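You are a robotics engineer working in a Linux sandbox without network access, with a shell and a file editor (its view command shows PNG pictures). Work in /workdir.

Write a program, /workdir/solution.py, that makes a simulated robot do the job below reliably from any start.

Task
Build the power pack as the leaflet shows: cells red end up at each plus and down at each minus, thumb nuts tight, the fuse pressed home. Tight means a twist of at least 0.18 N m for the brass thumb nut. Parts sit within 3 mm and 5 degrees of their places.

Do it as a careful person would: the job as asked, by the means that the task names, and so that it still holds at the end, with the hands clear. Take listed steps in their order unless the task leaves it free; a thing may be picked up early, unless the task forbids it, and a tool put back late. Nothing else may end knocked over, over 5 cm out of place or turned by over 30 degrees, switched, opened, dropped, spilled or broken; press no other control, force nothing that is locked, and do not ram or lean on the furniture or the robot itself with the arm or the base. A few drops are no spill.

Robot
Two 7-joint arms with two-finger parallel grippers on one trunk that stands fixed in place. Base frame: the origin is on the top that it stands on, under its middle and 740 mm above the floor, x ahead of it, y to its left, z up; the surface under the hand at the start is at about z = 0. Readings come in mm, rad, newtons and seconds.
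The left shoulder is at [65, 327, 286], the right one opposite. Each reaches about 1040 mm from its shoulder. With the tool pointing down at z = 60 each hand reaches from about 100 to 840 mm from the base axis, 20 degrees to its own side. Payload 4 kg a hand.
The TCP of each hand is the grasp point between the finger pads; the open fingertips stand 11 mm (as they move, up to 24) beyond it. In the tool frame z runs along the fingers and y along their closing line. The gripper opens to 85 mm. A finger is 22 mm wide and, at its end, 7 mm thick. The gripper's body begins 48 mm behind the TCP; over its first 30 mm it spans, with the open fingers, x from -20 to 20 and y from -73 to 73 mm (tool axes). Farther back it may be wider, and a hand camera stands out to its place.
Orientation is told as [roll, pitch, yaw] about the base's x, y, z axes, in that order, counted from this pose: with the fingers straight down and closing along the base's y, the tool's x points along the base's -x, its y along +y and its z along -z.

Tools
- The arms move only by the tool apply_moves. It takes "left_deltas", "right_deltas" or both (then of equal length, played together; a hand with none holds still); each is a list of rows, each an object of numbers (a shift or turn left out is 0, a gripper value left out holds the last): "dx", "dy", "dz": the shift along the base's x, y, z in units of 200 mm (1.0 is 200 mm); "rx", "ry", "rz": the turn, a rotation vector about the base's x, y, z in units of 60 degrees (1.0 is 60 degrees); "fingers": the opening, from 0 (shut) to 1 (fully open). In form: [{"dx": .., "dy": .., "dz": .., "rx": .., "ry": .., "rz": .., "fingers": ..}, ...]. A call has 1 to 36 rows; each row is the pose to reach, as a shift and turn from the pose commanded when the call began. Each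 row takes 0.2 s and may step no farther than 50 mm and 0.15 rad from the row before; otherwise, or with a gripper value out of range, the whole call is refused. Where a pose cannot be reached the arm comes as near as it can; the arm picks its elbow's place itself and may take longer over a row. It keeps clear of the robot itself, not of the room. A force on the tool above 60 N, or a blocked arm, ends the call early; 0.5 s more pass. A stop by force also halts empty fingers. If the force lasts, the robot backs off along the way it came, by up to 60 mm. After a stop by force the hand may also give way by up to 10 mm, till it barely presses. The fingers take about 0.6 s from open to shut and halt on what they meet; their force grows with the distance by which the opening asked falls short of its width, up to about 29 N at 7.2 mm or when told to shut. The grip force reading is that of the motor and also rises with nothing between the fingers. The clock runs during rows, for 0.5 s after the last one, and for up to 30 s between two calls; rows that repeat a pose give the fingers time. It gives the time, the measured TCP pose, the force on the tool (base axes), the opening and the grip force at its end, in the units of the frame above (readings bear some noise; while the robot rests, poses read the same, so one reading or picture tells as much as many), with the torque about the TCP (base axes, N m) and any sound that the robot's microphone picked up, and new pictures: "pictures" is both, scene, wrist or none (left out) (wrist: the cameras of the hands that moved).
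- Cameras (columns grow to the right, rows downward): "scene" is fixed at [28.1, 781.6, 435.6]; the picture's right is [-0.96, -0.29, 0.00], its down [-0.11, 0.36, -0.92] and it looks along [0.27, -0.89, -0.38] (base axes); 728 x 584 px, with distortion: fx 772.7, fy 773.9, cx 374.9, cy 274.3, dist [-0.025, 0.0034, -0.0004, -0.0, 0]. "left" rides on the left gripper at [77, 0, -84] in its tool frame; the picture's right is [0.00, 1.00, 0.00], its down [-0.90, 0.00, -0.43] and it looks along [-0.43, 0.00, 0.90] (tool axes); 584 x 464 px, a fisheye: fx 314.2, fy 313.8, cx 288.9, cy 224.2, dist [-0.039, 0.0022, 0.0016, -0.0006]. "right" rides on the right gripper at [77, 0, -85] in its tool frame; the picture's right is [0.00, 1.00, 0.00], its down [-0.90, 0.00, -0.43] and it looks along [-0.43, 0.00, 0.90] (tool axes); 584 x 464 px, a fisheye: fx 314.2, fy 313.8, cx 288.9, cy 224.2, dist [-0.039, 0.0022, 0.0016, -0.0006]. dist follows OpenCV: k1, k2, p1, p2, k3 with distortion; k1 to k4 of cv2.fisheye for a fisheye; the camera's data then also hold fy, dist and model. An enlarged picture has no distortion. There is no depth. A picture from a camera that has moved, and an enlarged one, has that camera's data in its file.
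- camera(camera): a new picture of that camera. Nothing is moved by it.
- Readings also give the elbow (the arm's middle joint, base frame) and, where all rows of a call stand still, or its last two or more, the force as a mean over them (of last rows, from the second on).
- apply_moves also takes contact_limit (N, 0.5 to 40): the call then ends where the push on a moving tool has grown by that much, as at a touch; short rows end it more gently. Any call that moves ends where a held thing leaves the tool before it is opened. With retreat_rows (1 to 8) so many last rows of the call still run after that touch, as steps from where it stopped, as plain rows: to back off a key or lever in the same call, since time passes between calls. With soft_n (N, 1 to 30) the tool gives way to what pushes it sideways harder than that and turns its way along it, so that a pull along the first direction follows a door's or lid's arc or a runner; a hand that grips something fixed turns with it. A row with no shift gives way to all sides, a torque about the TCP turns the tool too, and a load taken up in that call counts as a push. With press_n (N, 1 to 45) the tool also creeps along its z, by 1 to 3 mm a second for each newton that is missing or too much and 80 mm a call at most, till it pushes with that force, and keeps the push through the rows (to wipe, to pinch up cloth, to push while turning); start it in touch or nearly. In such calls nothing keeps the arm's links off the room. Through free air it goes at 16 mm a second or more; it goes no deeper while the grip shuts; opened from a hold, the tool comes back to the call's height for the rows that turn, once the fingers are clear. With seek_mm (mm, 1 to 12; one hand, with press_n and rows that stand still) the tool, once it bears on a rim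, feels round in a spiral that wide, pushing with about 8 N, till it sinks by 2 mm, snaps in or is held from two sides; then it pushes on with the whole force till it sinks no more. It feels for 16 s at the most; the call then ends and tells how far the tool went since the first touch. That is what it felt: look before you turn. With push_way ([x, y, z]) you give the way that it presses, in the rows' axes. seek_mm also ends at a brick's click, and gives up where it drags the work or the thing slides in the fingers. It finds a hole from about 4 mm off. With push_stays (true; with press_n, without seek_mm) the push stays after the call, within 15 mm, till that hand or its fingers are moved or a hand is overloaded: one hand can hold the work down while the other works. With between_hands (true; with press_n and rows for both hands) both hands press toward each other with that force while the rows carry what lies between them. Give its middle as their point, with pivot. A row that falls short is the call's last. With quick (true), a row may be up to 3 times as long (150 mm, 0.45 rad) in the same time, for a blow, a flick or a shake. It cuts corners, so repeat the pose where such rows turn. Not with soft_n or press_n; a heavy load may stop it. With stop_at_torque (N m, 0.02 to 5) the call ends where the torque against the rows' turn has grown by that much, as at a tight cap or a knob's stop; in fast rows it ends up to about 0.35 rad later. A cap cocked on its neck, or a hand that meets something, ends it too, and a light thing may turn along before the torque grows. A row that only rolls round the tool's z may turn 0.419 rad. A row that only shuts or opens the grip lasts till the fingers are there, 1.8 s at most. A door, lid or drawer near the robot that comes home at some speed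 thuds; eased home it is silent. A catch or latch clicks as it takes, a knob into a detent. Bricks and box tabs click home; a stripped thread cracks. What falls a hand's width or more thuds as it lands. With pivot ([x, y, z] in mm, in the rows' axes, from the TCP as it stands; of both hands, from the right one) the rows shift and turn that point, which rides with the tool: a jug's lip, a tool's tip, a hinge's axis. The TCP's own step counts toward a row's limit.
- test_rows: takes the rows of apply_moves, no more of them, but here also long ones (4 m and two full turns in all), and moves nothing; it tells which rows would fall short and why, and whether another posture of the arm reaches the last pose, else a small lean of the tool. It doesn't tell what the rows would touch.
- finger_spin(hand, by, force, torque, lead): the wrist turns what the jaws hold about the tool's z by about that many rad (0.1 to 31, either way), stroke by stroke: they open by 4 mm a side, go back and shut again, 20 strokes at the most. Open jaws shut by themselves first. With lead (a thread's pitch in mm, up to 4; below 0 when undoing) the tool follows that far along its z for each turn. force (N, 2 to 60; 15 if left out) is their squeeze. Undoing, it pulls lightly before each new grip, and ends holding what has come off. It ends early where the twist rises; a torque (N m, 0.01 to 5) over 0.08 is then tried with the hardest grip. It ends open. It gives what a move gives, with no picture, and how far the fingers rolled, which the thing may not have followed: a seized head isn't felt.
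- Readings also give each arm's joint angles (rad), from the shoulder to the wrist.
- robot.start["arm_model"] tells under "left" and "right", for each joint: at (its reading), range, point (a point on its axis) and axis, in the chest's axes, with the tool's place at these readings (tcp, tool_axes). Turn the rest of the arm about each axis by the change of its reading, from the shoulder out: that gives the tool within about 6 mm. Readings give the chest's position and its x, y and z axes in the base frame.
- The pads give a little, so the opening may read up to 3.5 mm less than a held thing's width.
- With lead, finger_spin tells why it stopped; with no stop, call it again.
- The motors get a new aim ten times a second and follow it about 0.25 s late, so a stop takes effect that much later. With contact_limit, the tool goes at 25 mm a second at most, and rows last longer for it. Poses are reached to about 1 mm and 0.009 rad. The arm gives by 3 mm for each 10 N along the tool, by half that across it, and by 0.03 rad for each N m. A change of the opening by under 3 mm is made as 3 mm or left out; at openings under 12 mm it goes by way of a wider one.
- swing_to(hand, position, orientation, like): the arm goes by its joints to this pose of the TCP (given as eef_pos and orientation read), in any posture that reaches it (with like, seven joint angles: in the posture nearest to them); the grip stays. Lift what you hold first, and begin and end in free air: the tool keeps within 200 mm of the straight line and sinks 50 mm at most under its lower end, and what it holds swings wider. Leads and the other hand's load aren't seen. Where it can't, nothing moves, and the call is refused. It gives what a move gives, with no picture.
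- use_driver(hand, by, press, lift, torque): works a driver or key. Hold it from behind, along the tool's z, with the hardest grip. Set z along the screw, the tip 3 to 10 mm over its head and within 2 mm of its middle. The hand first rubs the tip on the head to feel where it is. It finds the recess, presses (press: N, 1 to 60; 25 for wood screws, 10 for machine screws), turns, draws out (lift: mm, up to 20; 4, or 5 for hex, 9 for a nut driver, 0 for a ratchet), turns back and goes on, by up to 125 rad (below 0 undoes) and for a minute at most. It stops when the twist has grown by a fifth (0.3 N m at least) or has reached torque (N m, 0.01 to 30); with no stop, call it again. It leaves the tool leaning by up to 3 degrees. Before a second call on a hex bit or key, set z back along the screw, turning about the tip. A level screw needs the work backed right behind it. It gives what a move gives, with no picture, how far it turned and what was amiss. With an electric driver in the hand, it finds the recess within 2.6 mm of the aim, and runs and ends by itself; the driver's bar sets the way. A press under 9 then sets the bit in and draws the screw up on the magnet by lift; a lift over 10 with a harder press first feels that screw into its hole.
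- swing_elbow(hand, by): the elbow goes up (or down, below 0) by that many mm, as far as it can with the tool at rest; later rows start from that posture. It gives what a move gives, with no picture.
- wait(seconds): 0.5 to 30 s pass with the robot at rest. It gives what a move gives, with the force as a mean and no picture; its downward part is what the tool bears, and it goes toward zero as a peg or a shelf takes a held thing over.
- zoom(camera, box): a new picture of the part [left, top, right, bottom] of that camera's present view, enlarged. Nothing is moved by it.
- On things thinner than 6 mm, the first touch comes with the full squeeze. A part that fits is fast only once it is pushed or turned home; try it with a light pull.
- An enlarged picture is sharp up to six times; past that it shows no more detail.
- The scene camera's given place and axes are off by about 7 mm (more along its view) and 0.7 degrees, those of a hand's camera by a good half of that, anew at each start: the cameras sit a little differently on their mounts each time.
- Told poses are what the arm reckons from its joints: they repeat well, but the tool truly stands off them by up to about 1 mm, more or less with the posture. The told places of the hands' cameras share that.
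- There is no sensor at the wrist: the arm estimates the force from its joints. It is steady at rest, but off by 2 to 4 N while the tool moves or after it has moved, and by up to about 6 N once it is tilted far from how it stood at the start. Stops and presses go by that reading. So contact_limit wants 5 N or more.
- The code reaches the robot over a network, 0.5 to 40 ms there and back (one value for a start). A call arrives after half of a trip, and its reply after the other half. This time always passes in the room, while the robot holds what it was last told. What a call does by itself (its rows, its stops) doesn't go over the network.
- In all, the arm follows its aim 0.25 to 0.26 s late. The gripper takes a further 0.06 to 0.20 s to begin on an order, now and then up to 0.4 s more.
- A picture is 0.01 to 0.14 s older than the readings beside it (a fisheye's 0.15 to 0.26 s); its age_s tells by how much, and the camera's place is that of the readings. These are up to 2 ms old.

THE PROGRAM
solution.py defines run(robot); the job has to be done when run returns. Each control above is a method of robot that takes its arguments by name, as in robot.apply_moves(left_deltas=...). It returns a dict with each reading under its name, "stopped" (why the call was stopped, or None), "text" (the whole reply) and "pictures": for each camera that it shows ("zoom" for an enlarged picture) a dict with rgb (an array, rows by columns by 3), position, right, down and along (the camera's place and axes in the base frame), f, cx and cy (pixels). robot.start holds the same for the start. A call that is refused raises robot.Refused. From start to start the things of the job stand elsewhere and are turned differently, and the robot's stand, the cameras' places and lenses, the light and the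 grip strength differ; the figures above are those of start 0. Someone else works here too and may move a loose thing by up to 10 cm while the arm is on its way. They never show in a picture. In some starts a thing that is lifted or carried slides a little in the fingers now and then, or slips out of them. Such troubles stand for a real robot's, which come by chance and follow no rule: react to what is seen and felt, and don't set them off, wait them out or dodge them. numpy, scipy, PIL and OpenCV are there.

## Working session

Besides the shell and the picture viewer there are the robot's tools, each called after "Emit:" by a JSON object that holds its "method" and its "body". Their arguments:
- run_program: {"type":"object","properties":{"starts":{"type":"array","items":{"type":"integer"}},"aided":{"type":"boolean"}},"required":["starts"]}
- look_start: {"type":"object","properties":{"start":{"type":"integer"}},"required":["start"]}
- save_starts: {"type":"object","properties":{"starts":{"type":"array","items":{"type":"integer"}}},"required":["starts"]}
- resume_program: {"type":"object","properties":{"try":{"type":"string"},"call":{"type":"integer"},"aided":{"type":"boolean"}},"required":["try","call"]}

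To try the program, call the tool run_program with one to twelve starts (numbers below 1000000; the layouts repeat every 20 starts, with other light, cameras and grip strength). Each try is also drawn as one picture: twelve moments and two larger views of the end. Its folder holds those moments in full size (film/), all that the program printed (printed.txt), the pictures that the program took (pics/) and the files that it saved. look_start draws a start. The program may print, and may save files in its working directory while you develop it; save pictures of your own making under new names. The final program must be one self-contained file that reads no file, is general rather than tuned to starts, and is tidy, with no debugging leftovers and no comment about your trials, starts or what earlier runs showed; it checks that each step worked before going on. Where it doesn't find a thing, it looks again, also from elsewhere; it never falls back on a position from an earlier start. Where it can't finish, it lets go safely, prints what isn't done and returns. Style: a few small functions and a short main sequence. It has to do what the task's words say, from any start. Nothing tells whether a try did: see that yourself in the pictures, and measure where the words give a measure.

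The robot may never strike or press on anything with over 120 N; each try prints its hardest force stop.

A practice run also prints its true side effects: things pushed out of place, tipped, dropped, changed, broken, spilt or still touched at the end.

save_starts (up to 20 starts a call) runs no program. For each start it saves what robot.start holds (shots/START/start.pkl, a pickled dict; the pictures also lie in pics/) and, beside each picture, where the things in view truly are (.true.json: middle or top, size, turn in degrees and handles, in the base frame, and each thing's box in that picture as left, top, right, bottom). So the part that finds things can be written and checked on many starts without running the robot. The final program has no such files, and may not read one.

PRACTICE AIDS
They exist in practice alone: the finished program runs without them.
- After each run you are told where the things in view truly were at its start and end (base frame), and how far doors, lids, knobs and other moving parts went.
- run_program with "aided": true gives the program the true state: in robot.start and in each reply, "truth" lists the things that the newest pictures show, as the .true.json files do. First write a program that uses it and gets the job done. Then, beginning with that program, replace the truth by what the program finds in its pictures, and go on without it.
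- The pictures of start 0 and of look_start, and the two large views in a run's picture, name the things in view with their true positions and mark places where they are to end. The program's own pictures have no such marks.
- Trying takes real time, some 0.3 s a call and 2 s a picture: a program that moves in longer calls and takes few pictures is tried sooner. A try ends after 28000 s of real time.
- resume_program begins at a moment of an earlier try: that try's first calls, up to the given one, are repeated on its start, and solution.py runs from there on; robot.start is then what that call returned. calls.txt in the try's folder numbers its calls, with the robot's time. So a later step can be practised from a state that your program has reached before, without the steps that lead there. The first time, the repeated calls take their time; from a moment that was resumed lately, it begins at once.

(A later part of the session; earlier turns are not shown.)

```bash
cd /workdir; cat src/b_vision.py
```

```text
# ---------------------------------------------------------------- measuring in pictures

class View:
    """A picture with its camera; `mount` is how the camera sits off its told pose."""

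    def __init__(self, picture, mount):
        self.data, self.rgb = picture, picture["rgb"].astype(np.float32)
        self.told = axes(picture["position"], unit(picture["down"]), unit(picture["along"]))
        self.pose = self.told @ mount
        self.at = self.pose[:3, 3]
        self.free = np.full(self.rgb.shape[:2], 1e6, np.float32)

    def local(self, points):
        return (points - self.at) @ self.pose[:3, :3]

    def project(self, points):
        return to_pixels(self.data, self.local(points))

    def sample(self, pixels, image):
        pixels = np.asarray(pixels, np.float32)
        return cv2.remap(image, pixels[..., 0], pixels[..., 1], cv2.INTER_LINEAR, borderMode=cv2.BORDER_REPLICATE)

    def behind(self, bodies, nearer=0):
        """Notes convex bodies that hide what lies behind them."""
        layer = np.full_like(self.free, 1e6)
        for near, body in sorted(((norm(b - self.at, axis=1).min(), b) for b in bodies), key=lambda e: -e[0]):
            if self.local(body)[:, 2].min() > 10:
                cv2.fillConvexPoly(layer, cv2.convexHull(self.project(body).astype(np.int32)), near - nearer)
        self.free = np.minimum(self.free, cv2.erode(layer, np.ones((7, 7))))
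        return self

    def shows(self, points, pixels):
        last = np.array(self.free.shape[::-1]) - 1
        index = np.clip(pixels, 0, last).astype(int)
        inside = np.all((pixels > 4) & (pixels < last - 4), axis=-1)
        return inside & (norm(points - self.at, axis=-1) < self.free[index[..., 1], index[..., 0]])


def to_pixels(lens, points):
    flat, ahead = points[..., :2], points[..., 2:]
    if lens.get("model") == "fisheye":
        a = np.arctan2(norm(flat, axis=-1, keepdims=True), ahead)
        flat = unit(flat) * a * np.polyval([*lens["dist"][::-1], 1], a * a)
    else:
        flat = flat / np.maximum(ahead, 1)
    return flat * [lens["f"], lens.get("fy", lens["f"])] + [lens["cx"], lens["cy"]]


def outline(view, kind, pose, spacing=1.7):
    """Points on the outlines of a part (in its own frame), their outward normals in the picture, and colours."""
    eye, found = apply(inv(pose), view.at), []
    for corners, colour, facing in kind.patches:
        if facing is None or unit(eye - corners.mean(0)) @ facing > 1:
            pixels = view.project(apply(pose, corners))
            start = cv2.convexHull(pixels.astype(np.float32), returnPoints=False).ravel()
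            end = np.roll(start, -1)
            counts = np.maximum(norm(corners[start] - corners[end], axis=1) // spacing, 1).astype(int)
            share = np.concatenate([(np.arange(n) + 0.5) / n for n in counts])[:, None]
            start, end = np.repeat(start, counts), np.repeat(end, counts)
            normals = unit(pixels[end] - pixels[start])[:, ::-1] * [1, -1]
            found.append((corners[start] * (1 - share) + corners[end] * share, normals, np.tile(colour, (len(end), 1))))
    points, normals, colours = (np.vstack(column) for column in zip(*found))
    rays, clear = points + unit(eye - points) * np.arange(1, 40, 2)[:, None, None], np.full(len(points), True)
    for low, high in kind.solids:
        clear &= ~np.all((rays > low + 0.5) & (rays < high - 0.5), axis=2).any(axis=0)
    return points[clear], normals[clear], colours[clear]


def contrast(step, colours):
    """How much of a step in colour goes the expected way; where none is expected, any step counts."""
    return np.where(colours.any(axis=-1), np.sum(step * colours, axis=-1), norm(step, axis=-1) / 2)


def nearest_edges(view, pixels, normals, colours, reach):
    """Finds along each normal, within about `reach` pixels, the edge of that colour, and its strength."""
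    steps, rows = np.arange(-int(reach) - 5, int(reach) + 6), np.arange(len(pixels))
    lines, across = pixels[:, None] + normals[:, None] * steps[:, None], (normals[:, ::-1] * [1, -1])[:, None]
    profile = sum(view.sample(lines + across * side, view.rgb) for side in (-1.5, 0, 1.5)) / 3
    fall = contrast(-ndimage.gaussian_filter1d(np.log(profile + 20), 1, axis=1, order=1), colours[:, None])
    best = np.argmax((fall * np.exp(-0.5 * (steps / reach) ** 2))[:, 3:-3], axis=1) + 3
    strength = fall[rows, best]
    change = norm(ndimage.gaussian_filter1d(profile ** 2.2, 1, axis=1, order=1), axis=2)
    best += np.argmax([change[rows, best + k] for k in range(-2, 3)], axis=0) - 2
    before, peak, after = (change[rows, best + k] for k in (-1, 0, 1))
    offset = steps[best] + np.clip((before - after) / np.minimum(before - 2 * peak + after, -1e-6) / 2, -1, 1)
    return pixels + normals * offset[:, None], strength


class Match:
    """The edges in a view that lie nearest to a part's outline."""

    def __init__(self, view, kind, pose, reach, floor):
        self.view, self.size = view, norm(pose[:3, 3] - view.at) / view.data["f"]
        points, normals, colours = outline(view, kind, pose)
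        world = apply(pose, points)
        pixels = view.project(world)
        edges, strength = nearest_edges(view, pixels, normals, colours, max(2, reach / self.size))
        seen = view.shows(world, pixels) & (world[:, 2] > floor)
        self.points, self.edges, self.normals = (a[seen & (strength > 0.02)] for a in (points, edges, normals))
        self.seen = seen.sum()

    def misfit(self, pose, camera):
        pixels = to_pixels(self.view.data, apply(inv(camera) @ pose, self.points))
        return np.sum((pixels - self.edges) * self.normals, axis=1) * self.size

    def score(self, pose):
        return np.sum(abs(self.misfit(pose, self.view.pose)) < max(0.35, self.size)) / max(self.seen, 30)


def settle(misfit, start, spread, scale):
    """One robust least-squares step for parameters that are expected within `spread` of zero."""
    error, step = misfit(start), np.zeros(len(start))
    slopes = np.transpose([(misfit(start + nudge) - error) / 1e-4 for nudge in np.eye(len(start)) * 1e-4])
    for _ in range(8):
        weighted = slopes.T / (1 + ((error + slopes @ step) / scale) ** 2) ** 2 / max(scale * 2, 0.4) ** 2
        step = -np.linalg.solve(weighted @ slopes + np.diag(spread ** -2.0), weighted @ error + start / spread ** 2)
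    return start + step


Find = namedtuple("Find", "part score match", defaults=[None])


def fit(view, part, spread, reach=4, floor=-10, basis=np.eye(4)):
    """Moves a part's outline onto the edges in a view.

    `spread` is how far it may be off, as shifts along and turns about the axes of `basis`.
    The score is the share of its visible outline that lies on an edge in the end.
    """
    def pose_of(c):
        return frame(part.at + basis[:3, :3] @ c[:3], basis[:3, :3] @ c[3:]) @ shifted(part.pose, -part.at)

    change = np.zeros(6)
    for span in [r for r in (10, 8, 6, 4, 4, 3, 2, 2, 1.4, 1, 1, 0.7) if r <= reach]:
        match = Match(view, part.kind, pose_of(change), span, floor)
        change = settle(lambda c: match.misfit(pose_of(c), view.pose), change, np.array(spread, float),
                        max(span, 2 * match.size) / 4)
    return Find(Part(part.kind, pose_of(change)), match.score(pose_of(change)), match)


def search(view, guesses, enough, *arguments, **options):
    """Fits from one guess after another, until a fit is good enough; gives the best."""
    best = None
    for guess in guesses:
        found = fit(view, guess, *arguments, **options)
        best = found if best is None or found.score > best.score else best
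        if best.score > enough:
            break
    return best


def around(part, distance, plane=STANDING):
    shifts = ring(2 * distance, 0, corners=6) @ plane[:3, :3].T
    return [part] + [Part(part.kind, shifted(part.pose, by)) for by in shifts]


def solve_mount(fits):
    """From fits of the chassis in several views: how the camera sits off its told pose, and how far they disagree."""
    def misfit(c):
        chassis, mount, slacks = level @ frame([c[6], c[7], 0], UP * c[8]), frame(c[:3], c[3:6]), c[9:].reshape(-1, 3)
        return np.concatenate([f.match.misfit(shifted(chassis, slack), f.match.view.told @ mount)
                               for f, slack in zip(fits, slacks)])

    first, change = fits[0].part.pose, np.zeros(9 + 3 * len(fits))
    level = frame([*first[:2, 3], 0], UP * np.arctan2(first[1, 0], first[0, 0]))
    spread = np.array([4, 4, 7, 0.01, 0.01, 0.01, 30, 30, 0.3] + [0.4] * 3 * len(fits))
    for scale in (10, 3, 1, 0.5):
        change = settle(misfit, change, spread, scale)
    return frame(change[:3], change[3:6]), abs(change[9:]).max()
```

```bash
cd /workdir; cat src/c_find.py
```

```text
# ---------------------------------------------------------------- finding things in pictures

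def grid(xs, ys, z, step):
    return np.array(list(product(np.arange(*xs, step), np.arange(*ys, step), [z])), float)


def blurred(view, sigma):
    box = (int(sigma * 1.22) * 2 + 1,) * 2
    return cv2.blur(cv2.blur(np.log(view.rgb + 20), box), box)


def read_off(image, pixels):
    index = np.clip(pixels + 0.5, 0, np.array(image.shape[1::-1]) - 1).astype(int)
    return image[index[..., 1], index[..., 0]]


def agreement(view, slopes, kind, rest, places):
    """How well the picture's edges run along the outline of a part that rests at each of some nearby places."""
    part = Part(kind, shifted(rest, places.mean(0)))
    points, normals, colours = outline(view, kind, part.pose, kind.width / 8)
    above = apply(part.pose, points)[:, 2] > part.floor
    world, normals, colours = apply(rest, points[above]) + places[:, None], normals[above], colours[above]
    pixels = view.project(world)
    (right, down), (u, v) = (read_off(slope, pixels) for slope in slopes), normals.T[..., None]
    fall, stray = contrast(-right * u - down * v, colours), contrast(right * v - down * u, colours)
    marks = (fall * abs(fall) - stray ** 2 / 2) / (fall ** 2 + stray ** 2 + 0.01)
    seen = view.shows(world, pixels)
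    return np.sum(marks * seen, axis=1) / np.maximum(seen.sum(1), 0.8 * above.sum())


def scan(view, kind, places, rests):
    """Tries a kind of part in each attitude at the places where its colour stands out; gives the best finds first."""
    scale, blur = view.data["f"] / norm(places - view.at, axis=1).min(), max(1.2, kind.width / 24)
    slopes = [slope * blur * scale * 2.5 for slope in np.gradient(blurred(view, blur * scale), axis=(1, 0))]
    blobs = contrast(blurred(view, kind.width * scale / 4) - blurred(view, kind.width * scale), kind.patches[0].colour)
    finds = []
    for rest in rests:
        middles = places + UP * apply(rest, kind.patches[0].corners)[:, 2].mean()
        pixels = view.project(middles)
        standing_out = read_off(blobs, pixels) * view.shows(middles, pixels)
        likely = places[standing_out > max(0.04, standing_out.max() / 4)]
        tiles = likely[:, :2] // 50 @ [1, 1000]
        for tile in np.unique(tiles):
            scores = agreement(view, slopes, kind, rest, likely[tiles == tile])
            finds.append(Find(Part(kind, shifted(rest, likely[tiles == tile][scores.argmax()])), scores.max()))
    return sorted(finds, key=lambda find: -find.score)


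def gap(a, b):
    """The distance between two sets of balls."""
    return np.min(norm(a[:, None, :3] - b[:, :3], axis=2) - a[:, 3:] - b[:, 3])


def brightness(views, points):
    """The brightness at points on the table in each view; not a number where it doesn't show."""
    pixels = [view.project(points) for view in views]
    return np.array([np.where(view.shows(points, p), read_off(blurred(view, 1), p) @ LIGHT, np.nan)
                     for view, p in zip(views, pixels)])


def find_leaflet(views):
    """The middle of the leaflet's foot: the longest stretch where the table ahead gives way to white."""
    points = grid((380, 700), (-400, 400), 0, 4).reshape(80, -1, 3)
    light = brightness(views, points)
    steps = np.nan_to_num(np.clip(np.fmax.reduce(light[:, 4:] - light[:, :-4]), 0, 0.4) - 0.15)
    along = ndimage.uniform_filter1d(steps, LEAFLET_WIDTH // 4, mode="constant")
    return points[2:-2].reshape(-1, 3)[along.argmax()]


def plain_spots(views):
    """Places where the pictures show nothing but a bare, even top."""
    places = grid((200, 441), (-300, 301), 4, 20)
    light = brightness(views, places[:, None] + grid((-42, 43), (-42, 43), 0, 6))
    return places[np.fmin.reduce(np.ptp(light, axis=2)) < 0.35]
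```

```bash
cd /workdir; cat src/d_arm.py src/e_plan.py
```

```text
# ---------------------------------------------------------------- the arms

UPPER_ARM, FOREARM, HAND = 421, 314, 309.5
DOWN = frame(turn=Y * np.pi)
CARRY, PLAIN_POSTURE = 110, [0, 0.4, 0, 1.5, 0, 1.3, 0]
ROW = ("dx", "dy", "dz", "rx", "ry", "rz")


def fingertip(opening):
    """How far the fingertips stand beyond the TCP."""
    return np.sqrt(57.15 ** 2 - (opening / 2 - 6.2) ** 2) - 33.15


def hand_blocks(opening):
    """The hand as blocks in the tool frame: two fingers first, then their links, body, wrist and camera."""
    tip = fingertip(opening)
    fingers = [block(22, 7.5, tip - 38, tip, 0, side * (opening / 2 + 3.75)) for side in (-1, 1)]
    links = [block(28, 26, -48, tip - 22, 0, side * (opening / 2 + 13)) for side in (-1, 1)]
    return fingers + links + [block(40, 142, -100, -42), block(92, 92, -360, -85), block(76, 48, -122, -72, 72)]


class Arm:
    def __init__(self, robot, name, readings):
        self.robot, self.name, self.readings = robot, name, readings
        self.side = 1 if name == "left" else -1
        self.shoulder = np.array([60.0, 330 * self.side, 286])
        self.lens, self.mount = self.call("camera", camera=name)["pictures"][name], np.eye(4)
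        self.camera = inv(self.pose) @ View(self.lens, self.mount).told
        self.aim, self.held, self.parked = self.pose, None, False

    @property
    def pose(self):
        pose = frame(self.read("eef_pos"))
        pose[:3, :3] = Rotation.from_euler("xyz", self.read("orientation")).as_matrix()
        return pose @ DOWN

    def read(self, what):
        return np.array(self.readings[f"{self.name}_{what}"], float)

    def call(self, control, **arguments):
        try:
            reply = getattr(self.robot, control)(**arguments)
        except self.robot.Refused as refusal:
            raise Again(f"the robot refused: {refusal}")
        self.readings.update(reply)
        return reply

    def wrist_axes(self, wrist, way):
        """With the elbow straight up: the wrist's bend, its axis, and how far that is rolled from level."""
        out = wrist - self.shoulder
        level, reach = unit(np.cross(UP, out)), norm(out)
        dip = np.arccos(np.clip((FOREARM ** 2 + reach ** 2 - UPPER_ARM ** 2) / (2 * FOREARM * reach), -1, 1))
        forearm = apply(frame(turn=level * dip), unit(out))
        axis = unit(np.cross(forearm, way))
        return angle_between(forearm, way), axis, angle_between(axis, level)

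    def posture(self, pose):
        """The shoulder-to-wrist distance and the wrist's roll, bend and twist at a pose."""
        way = pose[:3, 2]
        wrist = pose[:3, 3] - HAND * way
        bend, axis, roll = self.wrist_axes(wrist, way)
        twist = np.arctan2(pose[:3, 0] @ axis, pose[:3, 0] @ np.cross(way, axis))
        return norm(wrist - self.shoulder), roll, bend, twist

    def strain(self, pose):
        """Zero for an easy pose, more near the joints' ends, infinite beyond them."""
        reach, roll, bend, twist = self.posture(pose)
        room = min((reach - 252) / 30, (722 - reach) / 30, (2.3 - roll) / 0.8,
                   (bend - 0.3) / 0.3, (1.95 - bend) / 0.2, (2.9 - abs(twist)) / 0.5)
        return np.inf if room < 0 else max(0, 1 - room) * 2

    def flight(self, start, goal):
        """Poses from start to goal that keep the wrist off the shoulder and twist it the way that it can go."""
        first, last = self.posture(start)[3], self.posture(goal)[3]
        here = norm(start[:2, 3] - self.pose[:2, 3]) < 1
        if here and abs(first + self.side * self.read("joint angles")[6]) > 4:
            first -= np.sign(first) * 2 * np.pi
        ends = np.array([apply(pose, -UP * HAND) - self.shoulder for pose in (start, goal)])
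        nearest, narrowest, poses = min(280, *norm(ends, axis=1)), min(260, *norm(ends[:, :2], axis=1)), []
        for t in np.linspace(0, 1, 160):
            way = unit(start[:3, 2] * (1 - t) + goal[:3, 2] * t)
            wrist = start[:3, 3] * (1 - t) + goal[:3, 3] * t - HAND * way
            out = wrist - self.shoulder
            radius = np.sqrt(max(narrowest ** 2, nearest ** 2 - out[2] ** 2))
            wrist[:2] += unit(out[:2]) * max(0, radius - norm(out[:2]))
            axis = self.wrist_axes(wrist, way)[1]
            poses.append(axes(wrist + HAND * way, -axis, way) @ spin(-(first * (1 - t) + last * t)))
        return poses

    def route(self, start, goal, height):
        """Up to the height, across, and down to the goal."""
        over_start, over_goal = (shifted(p, UP * max(0, height - p[2, 3])) for p in (start, goal))
        return thin_out(line(start, over_start) + self.flight(over_start, over_goal) + line(over_goal, goal), start)

    def rows(self, poses, **extra):
        changes = [np.r_[(p[:3, 3] - self.aim[:3, 3]) / 200, turn_between(self.aim, p) / (np.pi / 3)] for p in poses]
        return {f"{self.name}_deltas": [dict(zip(ROW, change.tolist()), **extra) for change in changes]}

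    def play(self, poses, opening=None, **options):
        """One call's rows. They count from the pose last commanded, which is known better than it can be read."""
        fingers = {} if opening is None else {"fingers": float(np.clip(opening / 85, 0, 1))}
        stopped = self.call("apply_moves", **self.rows(poses, **fingers), **options)["stopped"]
        self.aim = self.pose if stopped or not near(self.pose, poses[-1], 8) else poses[-1]
        return stopped

    def follow(self, poses, **options):
        """Goes through the poses; tells why it was stopped, if it was."""
        for i in range(0, len(poses), 36):
            stopped = self.play(poses[i:i + 36], **options)
            if stopped:
                return stopped
        return None

    def move(self, goal, step=40, **options):
        return self.follow(line(self.aim, goal, step, 0.13), **options)

    def reach(self, goal, step=40, **options):
        """A straight move through free air."""
        self.expect(goal, self.move(goal, step, **options))
        self.aim = between(self.aim, self.pose, 0.2 if near(self.pose, goal, 1.2) else 1)
        if not near(self.aim, goal, 1):
            self.expect(goal, self.move(goal))

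    def expect(self, goal, stopped):
        if stopped or not near(self.pose, goal, 5):
            raise Again(f"the {self.name} hand did not get there: {stopped or 'out of reach'}")

    def feel(self, goal, force):
        """Goes toward a goal until it meets something twice; gives the distance that is left along the way."""
        way = unit(goal[:3, 3] - self.aim[:3, 3])
        for _ in range(2):
            stopped = self.move(goal, 8, contact_limit=force)
            left = (goal[:3, 3] - self.pose[:3, 3]) @ way
            if not stopped or left < 3.5:
                break
        return left

    def height(self, pose):
        """The TCP height at which the hand and its load clear everything on the table."""
        points = np.vstack(hand_blocks(20) + ([self.held.body] if self.held else []))
        return CARRY - (points @ pose[2, :3]).min()

    def fly(self, goal):
        start = self.aim
        return self.follow(self.route(start, goal, max(self.height(start), self.height(goal))) + [goal])

    def travel(self, goal):
        """Goes over everything to a goal; where a joint comes to its end, once more from the plain posture."""
        stopped = self.fly(goal)
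        if not stopped and not near(self.pose, goal, 5):
            self.unwind()
            stopped = self.fly(goal)
        self.expect(goal, stopped)

    def unwind(self):
        """Swings the arm, high above the table, into its plain posture."""
        self.move(shifted(self.aim, UP * max(0, 300 - self.aim[2, 3])))
        goal = self.pointing_down(np.array([340, 200 * self.side, 330]), 0)
        angles = Rotation.from_matrix((goal @ DOWN)[:3, :3]).as_euler("xyz")
        self.call("swing_to", hand=self.name, position=goal[:3, 3].tolist(), orientation=angles.tolist(),
                  like=PLAIN_POSTURE)
        self.aim = self.pose

    def rise(self):
        """Straight up to where the hand and its load clear everything; the first part slowly."""
        heights = np.r_[8, 16, np.arange(30, self.height(self.aim) - self.aim[2, 3] + 15, 15)]
        self.follow([shifted(self.aim, UP * height) for height in heights])

    def pointing_down(self, at, twist):
        """The upright tool pose at a point with the camera away from the shoulder, then twisted."""
        return axes(at, unit(np.cross(at - self.shoulder, UP)), -UP) @ spin(twist * self.side)

    def can_follow(self, poses):
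        poses = poses[::-1][::-(-len(poses) // 36)][::-1]
        return "short" not in self.call("test_rows", **self.rows(poses))["text"]

    def grip(self, opening):
        self.play([self.aim], opening)

    def holds(self):
        return -4 < self.read("grip_width") - self.held.span < 2.5

    def view(self, control="camera", **box):
        """The view from this hand once it is at rest, in which the hand hides all that it covers or borders on."""
        self.call("wait", seconds=0.5)
        picture, = self.call(control, camera=self.name, **box)["pictures"].values()
        return View(picture, self.mount).behind(apply(self.pose, hand_blocks(self.read("grip_width") - 1)[:5]), 60)

    def zoom(self, points, margin=8):
        """An enlarged picture of the points and of `margin` mm round them."""
        local = apply(inv(self.pose @ self.camera @ self.mount), points)
        low, high = bounds(to_pixels(self.lens, local))
        half = max(44, (high - low).max() / 2 + margin * self.lens["f"] / norm(local, axis=1).mean())
        size = np.array(self.lens["rgb"].shape[1::-1]) - 1
        middle = np.clip((low + high) / 2, 20, size - 20)
        box = np.r_[np.maximum(middle - half, 0), np.minimum(middle + half, size)]
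        return self.view("zoom", box=box.tolist())


def near(a, b, within):
    return apart(a, b) < within and norm(turn_between(a, b)) < within / 110


def between(a, b, share):
    return frame(a[:3, 3] * (1 - share) + b[:3, 3] * share, turn_between(a, b) * share) @ shifted(a, -a[:3, 3])


def line(start, goal, step=2, turn_step=0.01):
    count = int(max(apart(start, goal) / step, norm(turn_between(start, goal)) / turn_step)) + 1
    return [between(start, goal, (i + 1) / count) for i in range(count)]


def thin_out(poses, start, step=42, turn=0.13):
    """Keeps as few of the closely spaced poses as give steps within the limits."""
    kept = [start]
    for before, pose in zip([start] + poses, poses):
        if apart(kept[-1], pose) > step or np.sum(kept[-1][:3, :3] * pose[:3, :3]) < 1 + 2 * np.cos(turn):
            kept.append(before)
    return kept[1:] + [poses[-1]]


# ---------------------------------------------------------------- choosing a grasp

LEANS = np.radians([0, 10, -10, 20, -20, 30, -30, 42, -42, 50, -50])
PLAY = 12
ROBOT_BODY = np.array([(60, y, z, 52) for y in (-330, 330) for z in range(0, 340, 30)]
                      + [(x, 0, z, 42) for x in (0, 30) for z in (30, 70, 100)]
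                      + [(0, 0, z, 25) for z in range(130, 500, 30)], float)
Room = namedtuple("Room", "balls leaflet")
Plan = namedtuple("Plan", "cost arm part grasp end")


def finger_pose(part, across, down, lean):
    """The tool pose that has the pads' bite on the part's middle, or on the half that will be its upper one."""
    square, tool = axes(part.at, across, down), frame(turn=Y * lean)
    low, high = bounds(apply(inv(square) @ part.pose, part.kind.hold))
    tip = fingertip(high[1] - low[1])
    pad = apply(tool, np.mgrid[-11:12:2, 0:1, tip - 36:tip + 1:2].reshape(3, -1).T)
    deepest, middle = (low[2] + part.kind.depth, 0) if part.upright else (high[2] - 1.2, np.sin(lean) * low[0] * 0.4)
    sink = deepest - pad[:, 2].max()
    bite = pad[pad[:, 2] + sink > low[2]].mean(0)
    return square @ shifted(tool, (middle - bite[0], (low[1] + high[1]) / 2, sink))


def grasps(part):
    """Every way to take a part across its y axis, or by its ends if it lies: the part so turned, and the tool pose."""
    options = [Part(part.kind, part.pose @ turn) for turn in part.kind.turns[:(len(part.kind.turns) + 1) // 2]]
    levelest = min(abs(option.pose[2, 1]) for option in options)
    for turned in options:
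        x, y, z = turned.pose[:3, :3].T
        down = min((z, -z) if part.upright else (x, -x), key=lambda v: v[2])
        if abs(y[2]) < levelest + 0.06:
            for across, lean in product((y, -y) if part.upright else (y, -y, z, -z), LEANS):
                yield turned, finger_pose(turned, across, down, lean)


def lean_of(tool):
    return angle_between(tool[:3, 2], -UP)


def backed_off(tool, by):
    return tool @ frame((0, 0, -by))


def hover_over(grasp):
    return backed_off(grasp, max(45, (CARRY + 24 - grasp[2, 3]) * np.cos(lean_of(grasp))))


def clearance(tool, opening, room):
    """The least gap between the hand and the things round it, the table and the leaflet, which leans back."""
    blocks = np.array(hand_blocks(opening))
    low, high = blocks.min(1), blocks.max(1)
    centres = apply(inv(tool), room.balls[:, :3])[:, None]
    gaps = norm(np.maximum(np.maximum(low - centres, centres - high), 0), axis=2) - room.balls[:, 3:]
    ahead, aside, up = np.moveaxis(apply(tool, blocks) - room.leaflet, -1, 0)
    before_leaflet = np.maximum(0.7 * up - ahead - 12, np.maximum(abs(aside) - LEAFLET_WIDTH / 2 - 40, up - 290))
    return min(gaps.min(), up[2:].min() - 10, before_leaflet.min())


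def awkwardness(arm, poses, opening, room):
    """The cost of having the hand at these poses: by its lean, its joints and its clearance. Infinite if it can't be."""
    if poses[0][2, 2] > -0.6 or abs(poses[0][2, 1]) > 0.5:
        return np.inf
    total = (lean_of(poses[0]) / 0.35) ** 2 + sum(arm.strain(pose) for pose in poses) / 2
    for pose in poses:
        room_left = clearance(pose, opening, room) if total < np.inf else 0
        total += np.inf if room_left < 0 else max(0, 8 - room_left) ** 2 / 12
    return total


def placings(arm, held, goals, room):
    """The cost and the tool pose for each goal at which the hand can set down what it holds, the best first."""
    opening, release, options = held.span + PLAY, inv(held.pose), []
    for extra, goal in goals:
        tool = goal @ release
        options.append((extra + awkwardness(arm, [tool, shifted(tool, UP * 60)], opening, room), tool))
    return sorted((option for option in options if option[0] < np.inf), key=lambda option: option[0])


def detour(arm, tool):
    """The cost of getting to a pose from where the hand is."""
    return 0.7 * arm.parked + min(1, norm(turn_between(arm.aim, tool))) / 2


def make_plans(arms, part, goals, room):
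    """The ways to take a part and bring it to one of the goals (a cost and a pose each), the best first."""
    plans, ends = [], {}
    for arm, (turned, grasp) in product(arms, list(grasps(part))):
        held = Part(part.kind, inv(grasp) @ turned.pose)
        way = [grasp, backed_off(grasp, 25), hover_over(grasp), shifted(grasp, UP * (CARRY - part.low))]
        picking = awkwardness(arm, way, held.span + PLAY, room) + detour(arm, grasp) + 2 * abs(held.pose[1, 2])
        if picking < np.inf:
            key, twist = (arm.name, *np.round(held.pose[:3, :3] * 20).ravel()), arm.posture(grasp)[3]
            if key not in ends:
                ends[key] = [(cost, end, arm.posture(end)[3]) for cost, end in placings(arm, held, goals, room)]
            mine = [Plan(picking + cost + abs(twist - last) / 8, arm, turned, grasp, end) for cost, end, last in ends[key]]
            plans += sorted(mine, key=lambda plan: plan.cost)[:7:3]
    return sorted(plans, key=lambda plan: plan.cost)
```

```bash
cd /workdir; cat src/f_bench.py
```

```text
# ---------------------------------------------------------------- knowing where things are

NEEDED = {PLATE: 1, CELL: 8, FUSE: 1, NUT: 2, TUBE: 2}
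SUPPORTS = np.array([0, BOARD_TOP, 20])
RESTING = (6, 6, 0.01, 0.001, 0.001, 0.2)
LEVEL = (6, 6, 5, 0.002, 0.002, 0.2)
TILTED = (6, 6, 6, 0.15, 0.15, 0.2)
IN_HAND = (4, 1.5, 4, 0.01, 0.1, 0.01)


class Bench:
    """What is known of the things on the table, and the two arms that look at them."""

    def __init__(self, robot):
        readings = dict(robot.start)
        self.arms = [Arm(robot, name, readings) for name in ("left", "right")]
        self.chassis, self.leaflet, self.spots = None, X * 450, []
        self.loose, self.fitted, self.misses, self.bumps = [], [], [], []
        self.surveys, self.attempt = 0, 0

    @property
    def busy_arm(self):
        return min(self.arms, key=lambda arm: (not arm.held, arm.parked))

    def pack(self):
        return [self.chassis] + [Part(kind, self.chassis.pose @ seat) for kind, seat in self.fitted]

    def others(self, part=None):
        return [p for p in self.loose + self.pack() if not (part and p.kind is part.kind and apart(p.pose, part.pose) < 10)]

    def forget(self, part):
        self.loose = [p for p in self.loose if apart(p.pose, part.pose) > 1]

    def room(self, part=None):
        return Room(np.vstack([ROBOT_BODY, *self.bumps] + [p.balls for p in self.others(part)]), self.leaflet)

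    def park(self, arm):
        if not arm.parked:
            arm.travel(frame((165, 600 * arm.side, 330), UP * -1.9 * arm.side) @ DOWN)
            arm.parked = True

    def call_on(self, arm):
        for other in self.arms:
            if other is not arm:
                self.park(other)
        arm.parked = False
        if abs(arm.read("joint angles")[0]) > 2:
            arm.unwind()

    def overlook(self, arm, x, y, twist):
        self.call_on(arm)
        arm.travel(arm.pointing_down(np.array([x, y, 270]), twist))
        return arm.view()

    def look(self, arm, part, points=None, margin=8):
        """An enlarged view of a part, with all that is known to stand before it."""
        hiders = [p.body for p in self.others(part) if p.kind not in (CHASSIS, PLATE)] if self.chassis else []
        hiders += [apply(arm.pose, arm.held.body)] if arm.held else []
        return arm.zoom(part.body if points is None else apply(part.pose, points), margin).behind(hiders)

    def is_over_pack(self, points):
        return np.all(abs(apply(inv(self.chassis.pose), points)[..., :2]) < (85, 45), axis=-1)

    def table(self, view, kind, height):
        """The places near a view's camera where a kind of part may be."""
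        places = grid((70, 620), (-560, 480), height, max(2.5, kind.width / 14))
        ahead, aside, _ = (places - self.leaflet).T
        in_front = (ahead < 0) | (abs(aside) > LEAFLET_WIDTH / 2)
        return places[in_front & (norm((places - view.at)[:, :2], axis=1) < 330)]

    def layers(self, view, kind):
        """Places on the table and, once something has gone amiss, on the pack at each of its levels."""
        places = self.table(view, kind, 20 if kind is PLATE and self.surveys == 1 else BOARD_TOP)
        on_pack = self.is_over_pack(places)
        yield places[~on_pack]
        for level in (BOARD_TOP, BLOCK_TOP, PLATE_TOP) if self.surveys > 1 and on_pack.any() else ():
            yield places[on_pack] + UP * (level - BOARD_TOP)

    def landmark(self):
        """The part by which the pack is seen best, and its seat."""
        return next(((kind, seat) for kind, seat in self.fitted if kind is PLATE), (CHASSIS, STANDING))

    def measure_pack(self, arm, guess=None):
        kind, seat = self.landmark()
        part = guess or Part(kind, self.chassis.pose @ seat)
        view = self.look(arm, part, None if kind is PLATE else block(140, 64, 4, 50))
        found = search(view, around(part, 9), 0.75, (8, 8, 6, 0.01, 0.01, 0.15), 8)
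        if found.score < 0.5:
            raise Again("the pack is not where it was")
        self.chassis = Part(CHASSIS, found.part.pose @ inv(seat))
        return found

    def guesses_of_pack(self, view):
        kind, seat = self.landmark()
        rests = kind.rests
        if self.chassis:
            yield None
        if self.fitted:
            rests = [rest for rest in rests if rest[:3, 0] @ self.chassis.pose[:3, 0] > -0.1]
        for find in scan(view, kind, self.table(view, kind, Part(kind, seat).low), rests)[:4]:
            yield find.part

    def find_pack(self, arm):
        """Looks for the pack from above, from one place after another."""
        for x, y, twist in ((290, 0, 0.6), (230, -40, -0.8), (360, 60, -1.2), (300, -120, 1.4), (300, 120, 1.4)):
            for guess in self.guesses_of_pack(self.overlook(arm, x, y, twist)):
                with suppress(Again):
                    return self.measure_pack(arm, guess)
        raise Again("the chassis is not to be seen")

    def calibrate(self, arm):
        """Finds how the hand's camera sits, from views of the chassis all round."""
        self.find_pack(arm)
        fits, (x, y, _) = [], self.chassis.at
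        for twist, offset, height in ((2, 55, 190), (0.7, -55, 150), (-0.7, 55, 150), (-2, -55, 190)):
            with suppress(Again):
                arm.travel(arm.pointing_down(np.array([max(x, 215), y, height]), twist) @ frame((-15, offset, 0)))
                fits.append(self.measure_pack(arm))
                arm.mount, misfit = solve_mount(fits)
        if len(fits) < 3 or misfit > 2:
            raise Again("the views of the chassis do not agree")

    def survey(self):
        """Looks the whole table over, from other angles each time, and lists the parts that are still to be fitted."""
        turn, shift = 0.5 * np.sin(2.4 * self.surveys), 50 * np.sin(1.7 * self.surveys)
        self.surveys += 1
        views = [self.overlook(arm, 300 + shift, y * arm.side, twist + turn)
                 for arm in sorted(self.arms, key=lambda arm: arm.parked)
                 for y, twist in ((20, -0.6), (250, -1.2), (250, 1.5))]
        self.leaflet, self.spots, self.loose = find_leaflet(views), plain_spots(views), []
        for kind, needed in NEEDED.items():
            missing = needed - sum(fitted is kind for fitted, _ in self.fitted)
            finds = [find for view in (views if missing else ()) for places in self.layers(view, kind)
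                     for find in scan(view, kind, places, kind.rests)]
            for find in sorted(finds, key=self.doubt):
                if missing and find.score > 0.25 and self.is_vacant(find.part):
                    self.loose.append(find.part)
                    missing -= 1

    def doubt(self, find):
        unlikely = int(find.part.upright == (find.part.kind is FUSE)) + int(self.is_over_pack(find.part.at))
        return 0.15 * unlikely + 0.2 * sum(apart(find.part.pose, miss) < 20 for miss in self.misses) - find.score

    def is_vacant(self, part):
        return all(gap(part.balls, other.balls) > -4 for other in self.others() if other.kind is not CHASSIS)

    def measure(self, arm, part):
        """Looks at a loose part from close by and corrects what is known of it."""
        view = self.look(arm, part, margin=22)
        self.forget(part)
        finds = scan(view, part.kind, grid((-16, 17), (-16, 17), 0, 2) + [*part.at[:2], part.low], part.kind.rests)
        best_of_each = {find.part.upright: find.part for find in finds[::-1]}
        found = max((refine(view, guess) for guess in best_of_each.values()), key=lambda f: f.score, default=None)
        if not found or found.score < 0.55:
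            self.misses.append(part.pose)
            raise Again(f"the {part.kind.name} is not where it was")
        self.loose.insert(0, found.part)
        return found.part

    def measure_held(self, arm):
        """Looks how the part sits in the fingers; first close to how it sat, then farther off."""
        tool, kind = arm.pose, arm.held.kind
        part = Part(kind, tool @ arm.held.pose)
        view = arm.zoom(part.body, 10)
        view = view if kind is PLATE else View(view.data, arm.mount)
        found = fit(view, part, IN_HAND, 1.4, basis=tool)
        if found.score < 0.65:
            guesses = around(part, 6, tool @ frame(turn=X * np.pi / 2))
            guesses += [Part(kind, tool @ frame(turn=Y * turn) @ arm.held.pose) for turn in (0.15, -0.15, 0.3, -0.3)]
            slid = search(view, guesses, 0.75, IN_HAND, 4, basis=tool)
            found = slid if slid.score > found.score + 0.1 else found
        if found.score < 0.45 or not arm.holds():
            raise Again(f"the {kind.name} is not in the fingers as it was")
        arm.held = Part(kind, inv(tool) @ found.part.pose)

    def is_seated(self, arm, kind, seat):
        part = Part(kind, self.chassis.pose @ seat)
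        view = self.look(arm, part)
        found = fit(view, part, (3, 3, 0.01, 0.03, 0.03, 0.2), 3, max(BLOCK_TOP, part.floor))
        return found.score > 0.45 and apart(found.part.pose, part.pose) < 2.6


def refine(view, guess):
    """A part's exact pose. It is taken to rest level on the table or a board unless it clearly doesn't."""
    level = search(view, around(guess, 3), 0.8, LEVEL, 4, guess.floor)
    drop, ray = min(SUPPORTS - level.part.low, key=abs), level.part.at - view.at
    resting = fit(view, Part(guess.kind, shifted(level.part.pose, ray / ray[2] * drop)), RESTING, 2, guess.floor)
    tilted = search(view, [level.part, guess], 0.8, TILTED, 6, guess.floor)
    return max((resting.score + 0.2 * (abs(drop) < 3), 2, resting), (level.score + 0.1, 1, level), (tilted.score, 0, tilted))[2]
```

```bash
cd /workdir; cat src/g_job.py
```

```text
# ---------------------------------------------------------------- the job

STROKE, PITCH = 3 * 2 * np.pi / 14, 0.8
NUT_STARTED, NUT_HOME = PLATE_TOP + 14.5, PLATE_TOP + 9.7
FUSE_SEAT = frame((0, 0, PLATE_TOP + 20.4), UP * np.pi / 2)


def resting_places(bench, kind, goals):
    """Poses for a part on bare spots, each with the cost of getting from there to the goals."""
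    room, places = bench.room(), []
    spots = [spot for spot in bench.spots if gap(np.array([[*spot, 0]]), room.balls) > 50]
    stable = [rest for rest in kind.rests if not (kind is FUSE and Part(kind, rest).upright)]
    for spot, rest in product(spots[::len(spots) // 5 + 1], stable[:1] + stable[1::2]):
        onward = make_plans(bench.arms, Part(kind, shifted(rest, spot)), goals, room) if goals else []
        places += [(onward[0].cost if onward else 40, shifted(rest, spot) @ turn) for turn in kind.turns]
    return places


def first_plan(bench, part, goals):
    """The best plan for a part that the arm can follow."""
    for plan in make_plans(bench.arms, part, goals, bench.room(part))[:60:2]:
        arm = plan.arm
        bench.call_on(arm)
        there, on = arm.route(arm.aim, hover_over(plan.grasp), 150), arm.route(plan.grasp, plan.end, 170)
        if arm.can_follow(there + [plan.grasp] * 3 + on + [plan.end] * 3):
            return plan
    return None


def choose(bench, kind, goals):
    """Picks a part that has fallen on the pack, or else the one that needs the least turning.

    Gives a plan that takes it to a goal or, failing that, to a better place.
    """
    parts = sorted((p for p in bench.loose if p.kind is kind), key=lambda p: -round(p.pose[2, 2] * goals[0][1][2, 2]))
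    parts = [part for part in parts if bench.is_over_pack(part.at)] or parts
    if not parts:
        raise Again(f"no {kind.name} is to be seen")
    for by_stages in (False, True):
        ends = resting_places(bench, kind, goals) if by_stages else goals
        for part in parts:
            plan = first_plan(bench, part, ends)
            if plan:
                return plan
    bench.bumps.clear()
    bench.misses.append(parts[0].pose)
    raise Again(f"no {kind.name} is within reach")


def fetch(bench, kind, goals):
    """Takes a part, once a close look has confirmed how it lies."""
    plan, seen = choose(bench, kind, goals), []
    while not any(apart(plan.part.pose, part.pose) < 0.01 for part in seen):
        plan.arm.travel(hover_over(plan.grasp))
        seen.append(bench.measure(plan.arm, plan.part))
        plan = choose(bench, kind, goals)
    arm, part, grasp = plan.arm, plan.part, plan.grasp
    opening = Part(kind, inv(grasp) @ part.pose).span + PLAY
    arm.grip(opening)
    arm.travel(hover_over(grasp))
    arm.reach(backed_off(grasp, (max(part.top, 25) - grasp[2, 3] + 28) / np.cos(lean_of(grasp))))
    if arm.feel(grasp, 7) > 3.5:
        tips = [(x, y * (opening / 2 + 3.5), fingertip(opening)) for x in (-7, 7) for y in (-1, 1)]
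        bench.bumps += [(*tip, 3) for tip in apply(arm.pose, tips)]
        raise Again(f"the fingers met something on the way to the {kind.name}")
    arm.grip(0)
    bench.forget(part)
    arm.held = Part(kind, inv(arm.pose) @ part.pose)
    arm.held.pose[1, 3] = (inv(grasp) @ part.pose)[1, 3]
    arm.rise()
    if not arm.holds():
        raise Again(f"the {kind.name} was not lifted")
    bench.measure_held(arm)
    return arm


def best_placing(bench, arm, goals):
    options = placings(arm, arm.held, goals, bench.room())
    return min(options, key=lambda option: option[0] + detour(arm, option[1]), default=(0, None))[1]


def let_go(arm):
    arm.grip(arm.held.span + 9)
    arm.held = None
    arm.rise()


def put_down(bench, arm, goals=()):
    """Sets the held part on a bare spot."""
    kind = arm.held.kind
    tool = best_placing(bench, arm, resting_places(bench, kind, goals))
    if tool is None:
        raise Again(f"there is no way to put the {kind.name} down")
    arm.travel(shifted(tool, UP * 14))
    arm.feel(shifted(tool, UP * -8), 6)
    bench.loose.insert(0, Part(kind, arm.pose @ arm.held.pose))
    let_go(arm)


def carry_to(bench, kind, seat):
    """Brings a part of this kind over its seat, by way of a bare spot if need be. Gives the arm and the turned seat."""
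    goals = [(0, bench.chassis.pose @ seat @ turn) for turn in kind.turns]
    if bench.busy_arm.held and bench.attempt % 3 == 0:
        put_down(bench, bench.busy_arm, goals)
    for _ in range(3):
        arm = bench.busy_arm if bench.busy_arm.held else fetch(bench, kind, goals)
        tool = best_placing(bench, arm, goals)
        if tool is not None:
            arm.travel(shifted(tool, UP * (arm.height(tool) + 8 - tool[2, 3])))
            return arm, inv(bench.chassis.pose) @ tool @ arm.held.pose
        put_down(bench, arm, goals)
    raise Again(f"the {kind.name} cannot be brought to its seat")


def line_up(bench, arm, seat, entry):
    """Measures the seat and the held part, and brings it to where it enters. Gives the tool's pose at the seat."""
    hover, kind = arm.aim, arm.held.kind
    if kind is PLATE:
        arm.reach(hover @ frame((0, 75, 0)))
    bench.measure_pack(arm)
    if kind is PLATE:
        arm.reach(hover)
    if kind is NUT:
        studs = Part(STUD_TIPS, bench.chassis.pose)
        view = bench.look(arm, studs, rod(20, PLATE_TOP, STUD_TOP, seat[0, 3]))
        bench.chassis = Part(CHASSIS, fit(view, studs, (2, 2, 0.01, 0.001, 0.001, 0.001), 2).part.pose)
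    bench.measure_held(arm)
    nudge = apply(spin(2.4 * bench.attempt), X * 1.2 * (bench.attempt > 3))
    tool = shifted(bench.chassis.pose @ seat @ inv(arm.held.pose), nudge)
    arm.reach(shifted(tool, UP * (entry + 3)), contact_limit=14)
    return tool


def install(bench, kind, seat, entry):
    """Sets a part on its seat, which it enters over the last `entry` mm."""
    arm, seat = carry_to(bench, kind, seat)
    tool = line_up(bench, arm, seat, entry)
    if arm.feel(shifted(tool, UP * -2), 7) > 2 + entry / 2:
        raise Again(f"the {kind.name} does not go in")
    let_go(arm)
    bench.fitted.append((kind, seat))
    with suppress(Again):
        bench.measure_pack(arm)
        if bench.is_seated(arm, kind, seat):
            return
    bench.fitted.pop()
    raise Again(f"the {kind.name} is not in its seat")


def stand_over(bench, place, turns, swing=0.0):
    """Brings an upright hand over a place on the pack, in a turn from which it can swing both ways."""
    def cost(option):
        arm, tool = option[0], bench.chassis.pose @ frame(place) @ option[1]
        poses = [shifted(tool, UP * 50) @ spin(angle) for angle in np.linspace(-swing, swing, 5)]
        return awkwardness(arm, poses, 40, bench.room()) + detour(arm, tool)

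    arm, turn = min(product(bench.arms, [DOWN @ turn for turn in turns]), key=cost)
    bench.call_on(arm)
    arm.travel(shifted(bench.chassis.pose @ frame(place) @ turn, UP * 60))
    bench.measure_pack(arm)
    return arm, bench.chassis.pose @ frame(place) @ turn


def run_down(arm, square):
    """Spins a nut down in strokes that clear the terminals, until two in a row stop at the torque."""
    stops = 0
    for _ in range(45):
        stroke = STROKE / 2 if stops else STROKE
        arm.reach(square @ spin(-stroke / 2))
        reply = arm.call("finger_spin", hand=arm.name, by=stroke, force=15, torque=0.22, lead=PITCH)
        arm.aim, stops = arm.pose, stops + 1 if "torque" in (reply["stopped"] or "") else 0
        if stops == 2:
            return
    raise Again("the nut does not come tight")


def tighten(bench, x):
    """Screws a nut down, then gives it a last firm turn while pressing on it, so that the pack cannot turn along."""
    arm, tool = stand_over(bench, (x, 0, PLATE_TOP + 6.5), spins(2), STROKE / 2)
    square = backed_off(tool, fingertip(NUT.width))
    arm.grip(38)
    arm.reach(shifted(square, UP * 20))
    if arm.feel(square, 7) > 3.5:
        raise Again("the fingers met something on the way to the nut")
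    run_down(arm, square)
    arm.reach(square @ spin(-0.35))
    arm.grip(0)
    arm.move(shifted(arm.aim, UP * -4))
    arm.follow(line(arm.aim, arm.aim @ spin(0.9), turn_step=0.03), stop_at_torque=0.4)
    arm.grip(38)
    arm.rise()
    bench.measure_pack(arm)
    if not bench.is_seated(arm, NUT, frame((x, 0, NUT_HOME))):
        raise Again("the nut is not down")


def plug_fuse(bench):
    arm, seat = carry_to(bench, FUSE, FUSE_SEAT)
    tool = line_up(bench, arm, seat, 12)
    arm.move(shifted(tool, UP * -16), 8, contact_limit=26)
    if "snap" not in arm.readings["text"]:
        raise Again("the fuse does not snap in")
    let_go(arm)
    bench.fitted.append((FUSE, seat))


def press_fuse(bench):
    """Presses the fuse home with the shut fingertips."""
    arm, tool = stand_over(bench, apply(FUSE_SEAT, UP * 10.3), spins(12))
    touch = backed_off(tool, fingertip(0))
    arm.grip(0)
    arm.reach(shifted(touch, UP * 12))
    arm.move(shifted(touch, UP * -16), 4, contact_limit=30)
    arm.reach(shifted(touch, UP * 40), 12)
    arm.grip(60)
    bench.measure_pack(arm)
    if not bench.is_seated(arm, FUSE, FUSE_SEAT):
        raise Again("the fuse is not home")


def set_up(bench):
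    for arm in bench.arms:
        bench.calibrate(arm)
    bench.survey()


def clear_away(bench):
    for arm in sorted(bench.arms, key=lambda arm: arm.parked):
        if arm.held:
            put_down(bench, arm)
        bench.park(arm)


def recover(bench):
    """After a mishap: lifts the hand clear and finds out anew where things are."""
    arm = bench.busy_arm
    if arm.held and not arm.holds():
        arm.held = None
    if not arm.held and arm.read("grip_width") > 3:
        arm.grip(min(85, arm.read("grip_width") + 4))
    arm.rise()
    if not arm.held:
        arm.grip(85)
    bench.find_pack(arm)
    if not arm.held:
        bench.survey()


def insist(bench, action, *arguments):
    """Does a step, anew after each mishap; tells whether it worked in the end."""
    for attempt in range(8):
        bench.attempt = attempt
        try:
            if attempt:
                recover(bench)
            action(bench, *arguments)
            return True
        except Again as trouble:
            print(f"Trouble: {trouble}.")
    return False


def steps():
    """The leaflet's steps in their order: a name, an action and its arguments."""
    yield "finding the parts", set_up
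    for sign, attitude, columns in (("plus", STANDING, COLUMNS[::2]), ("minus", FLIPPED, COLUMNS[1::2])):
        for x, y in product(columns, ROWS):
            yield f"a cell at {sign}", install, CELL, frame((x, y, 40.3)) @ attitude, BLOCK_TOP - 7.5
    for x in STUDS:
        yield "a spacer tube", install, TUBE, frame((x, 0, 38.3)), STUD_TOP - 4
    yield "the contact plate", install, PLATE, frame((0, 0, PLATE_TOP)), STUD_TOP - PLATE_TOP + 4
    for x in STUDS:
        yield "a thumb nut", install, NUT, frame((x, 0, NUT_STARTED)), STUD_TOP + 9.7 - NUT_STARTED
        yield "tightening it", tighten, x
    yield "the fuse", plug_fuse
    yield "pressing it home", press_fuse


def run(robot):
    bench, to_do = Bench(robot), list(steps())
    while to_do and insist(bench, *to_do[0][1:]):
        to_do.pop(0)
    insist(bench, clear_away)
    if to_do:
        print("Not done:", "; ".join(step[0] for step in to_do))
```

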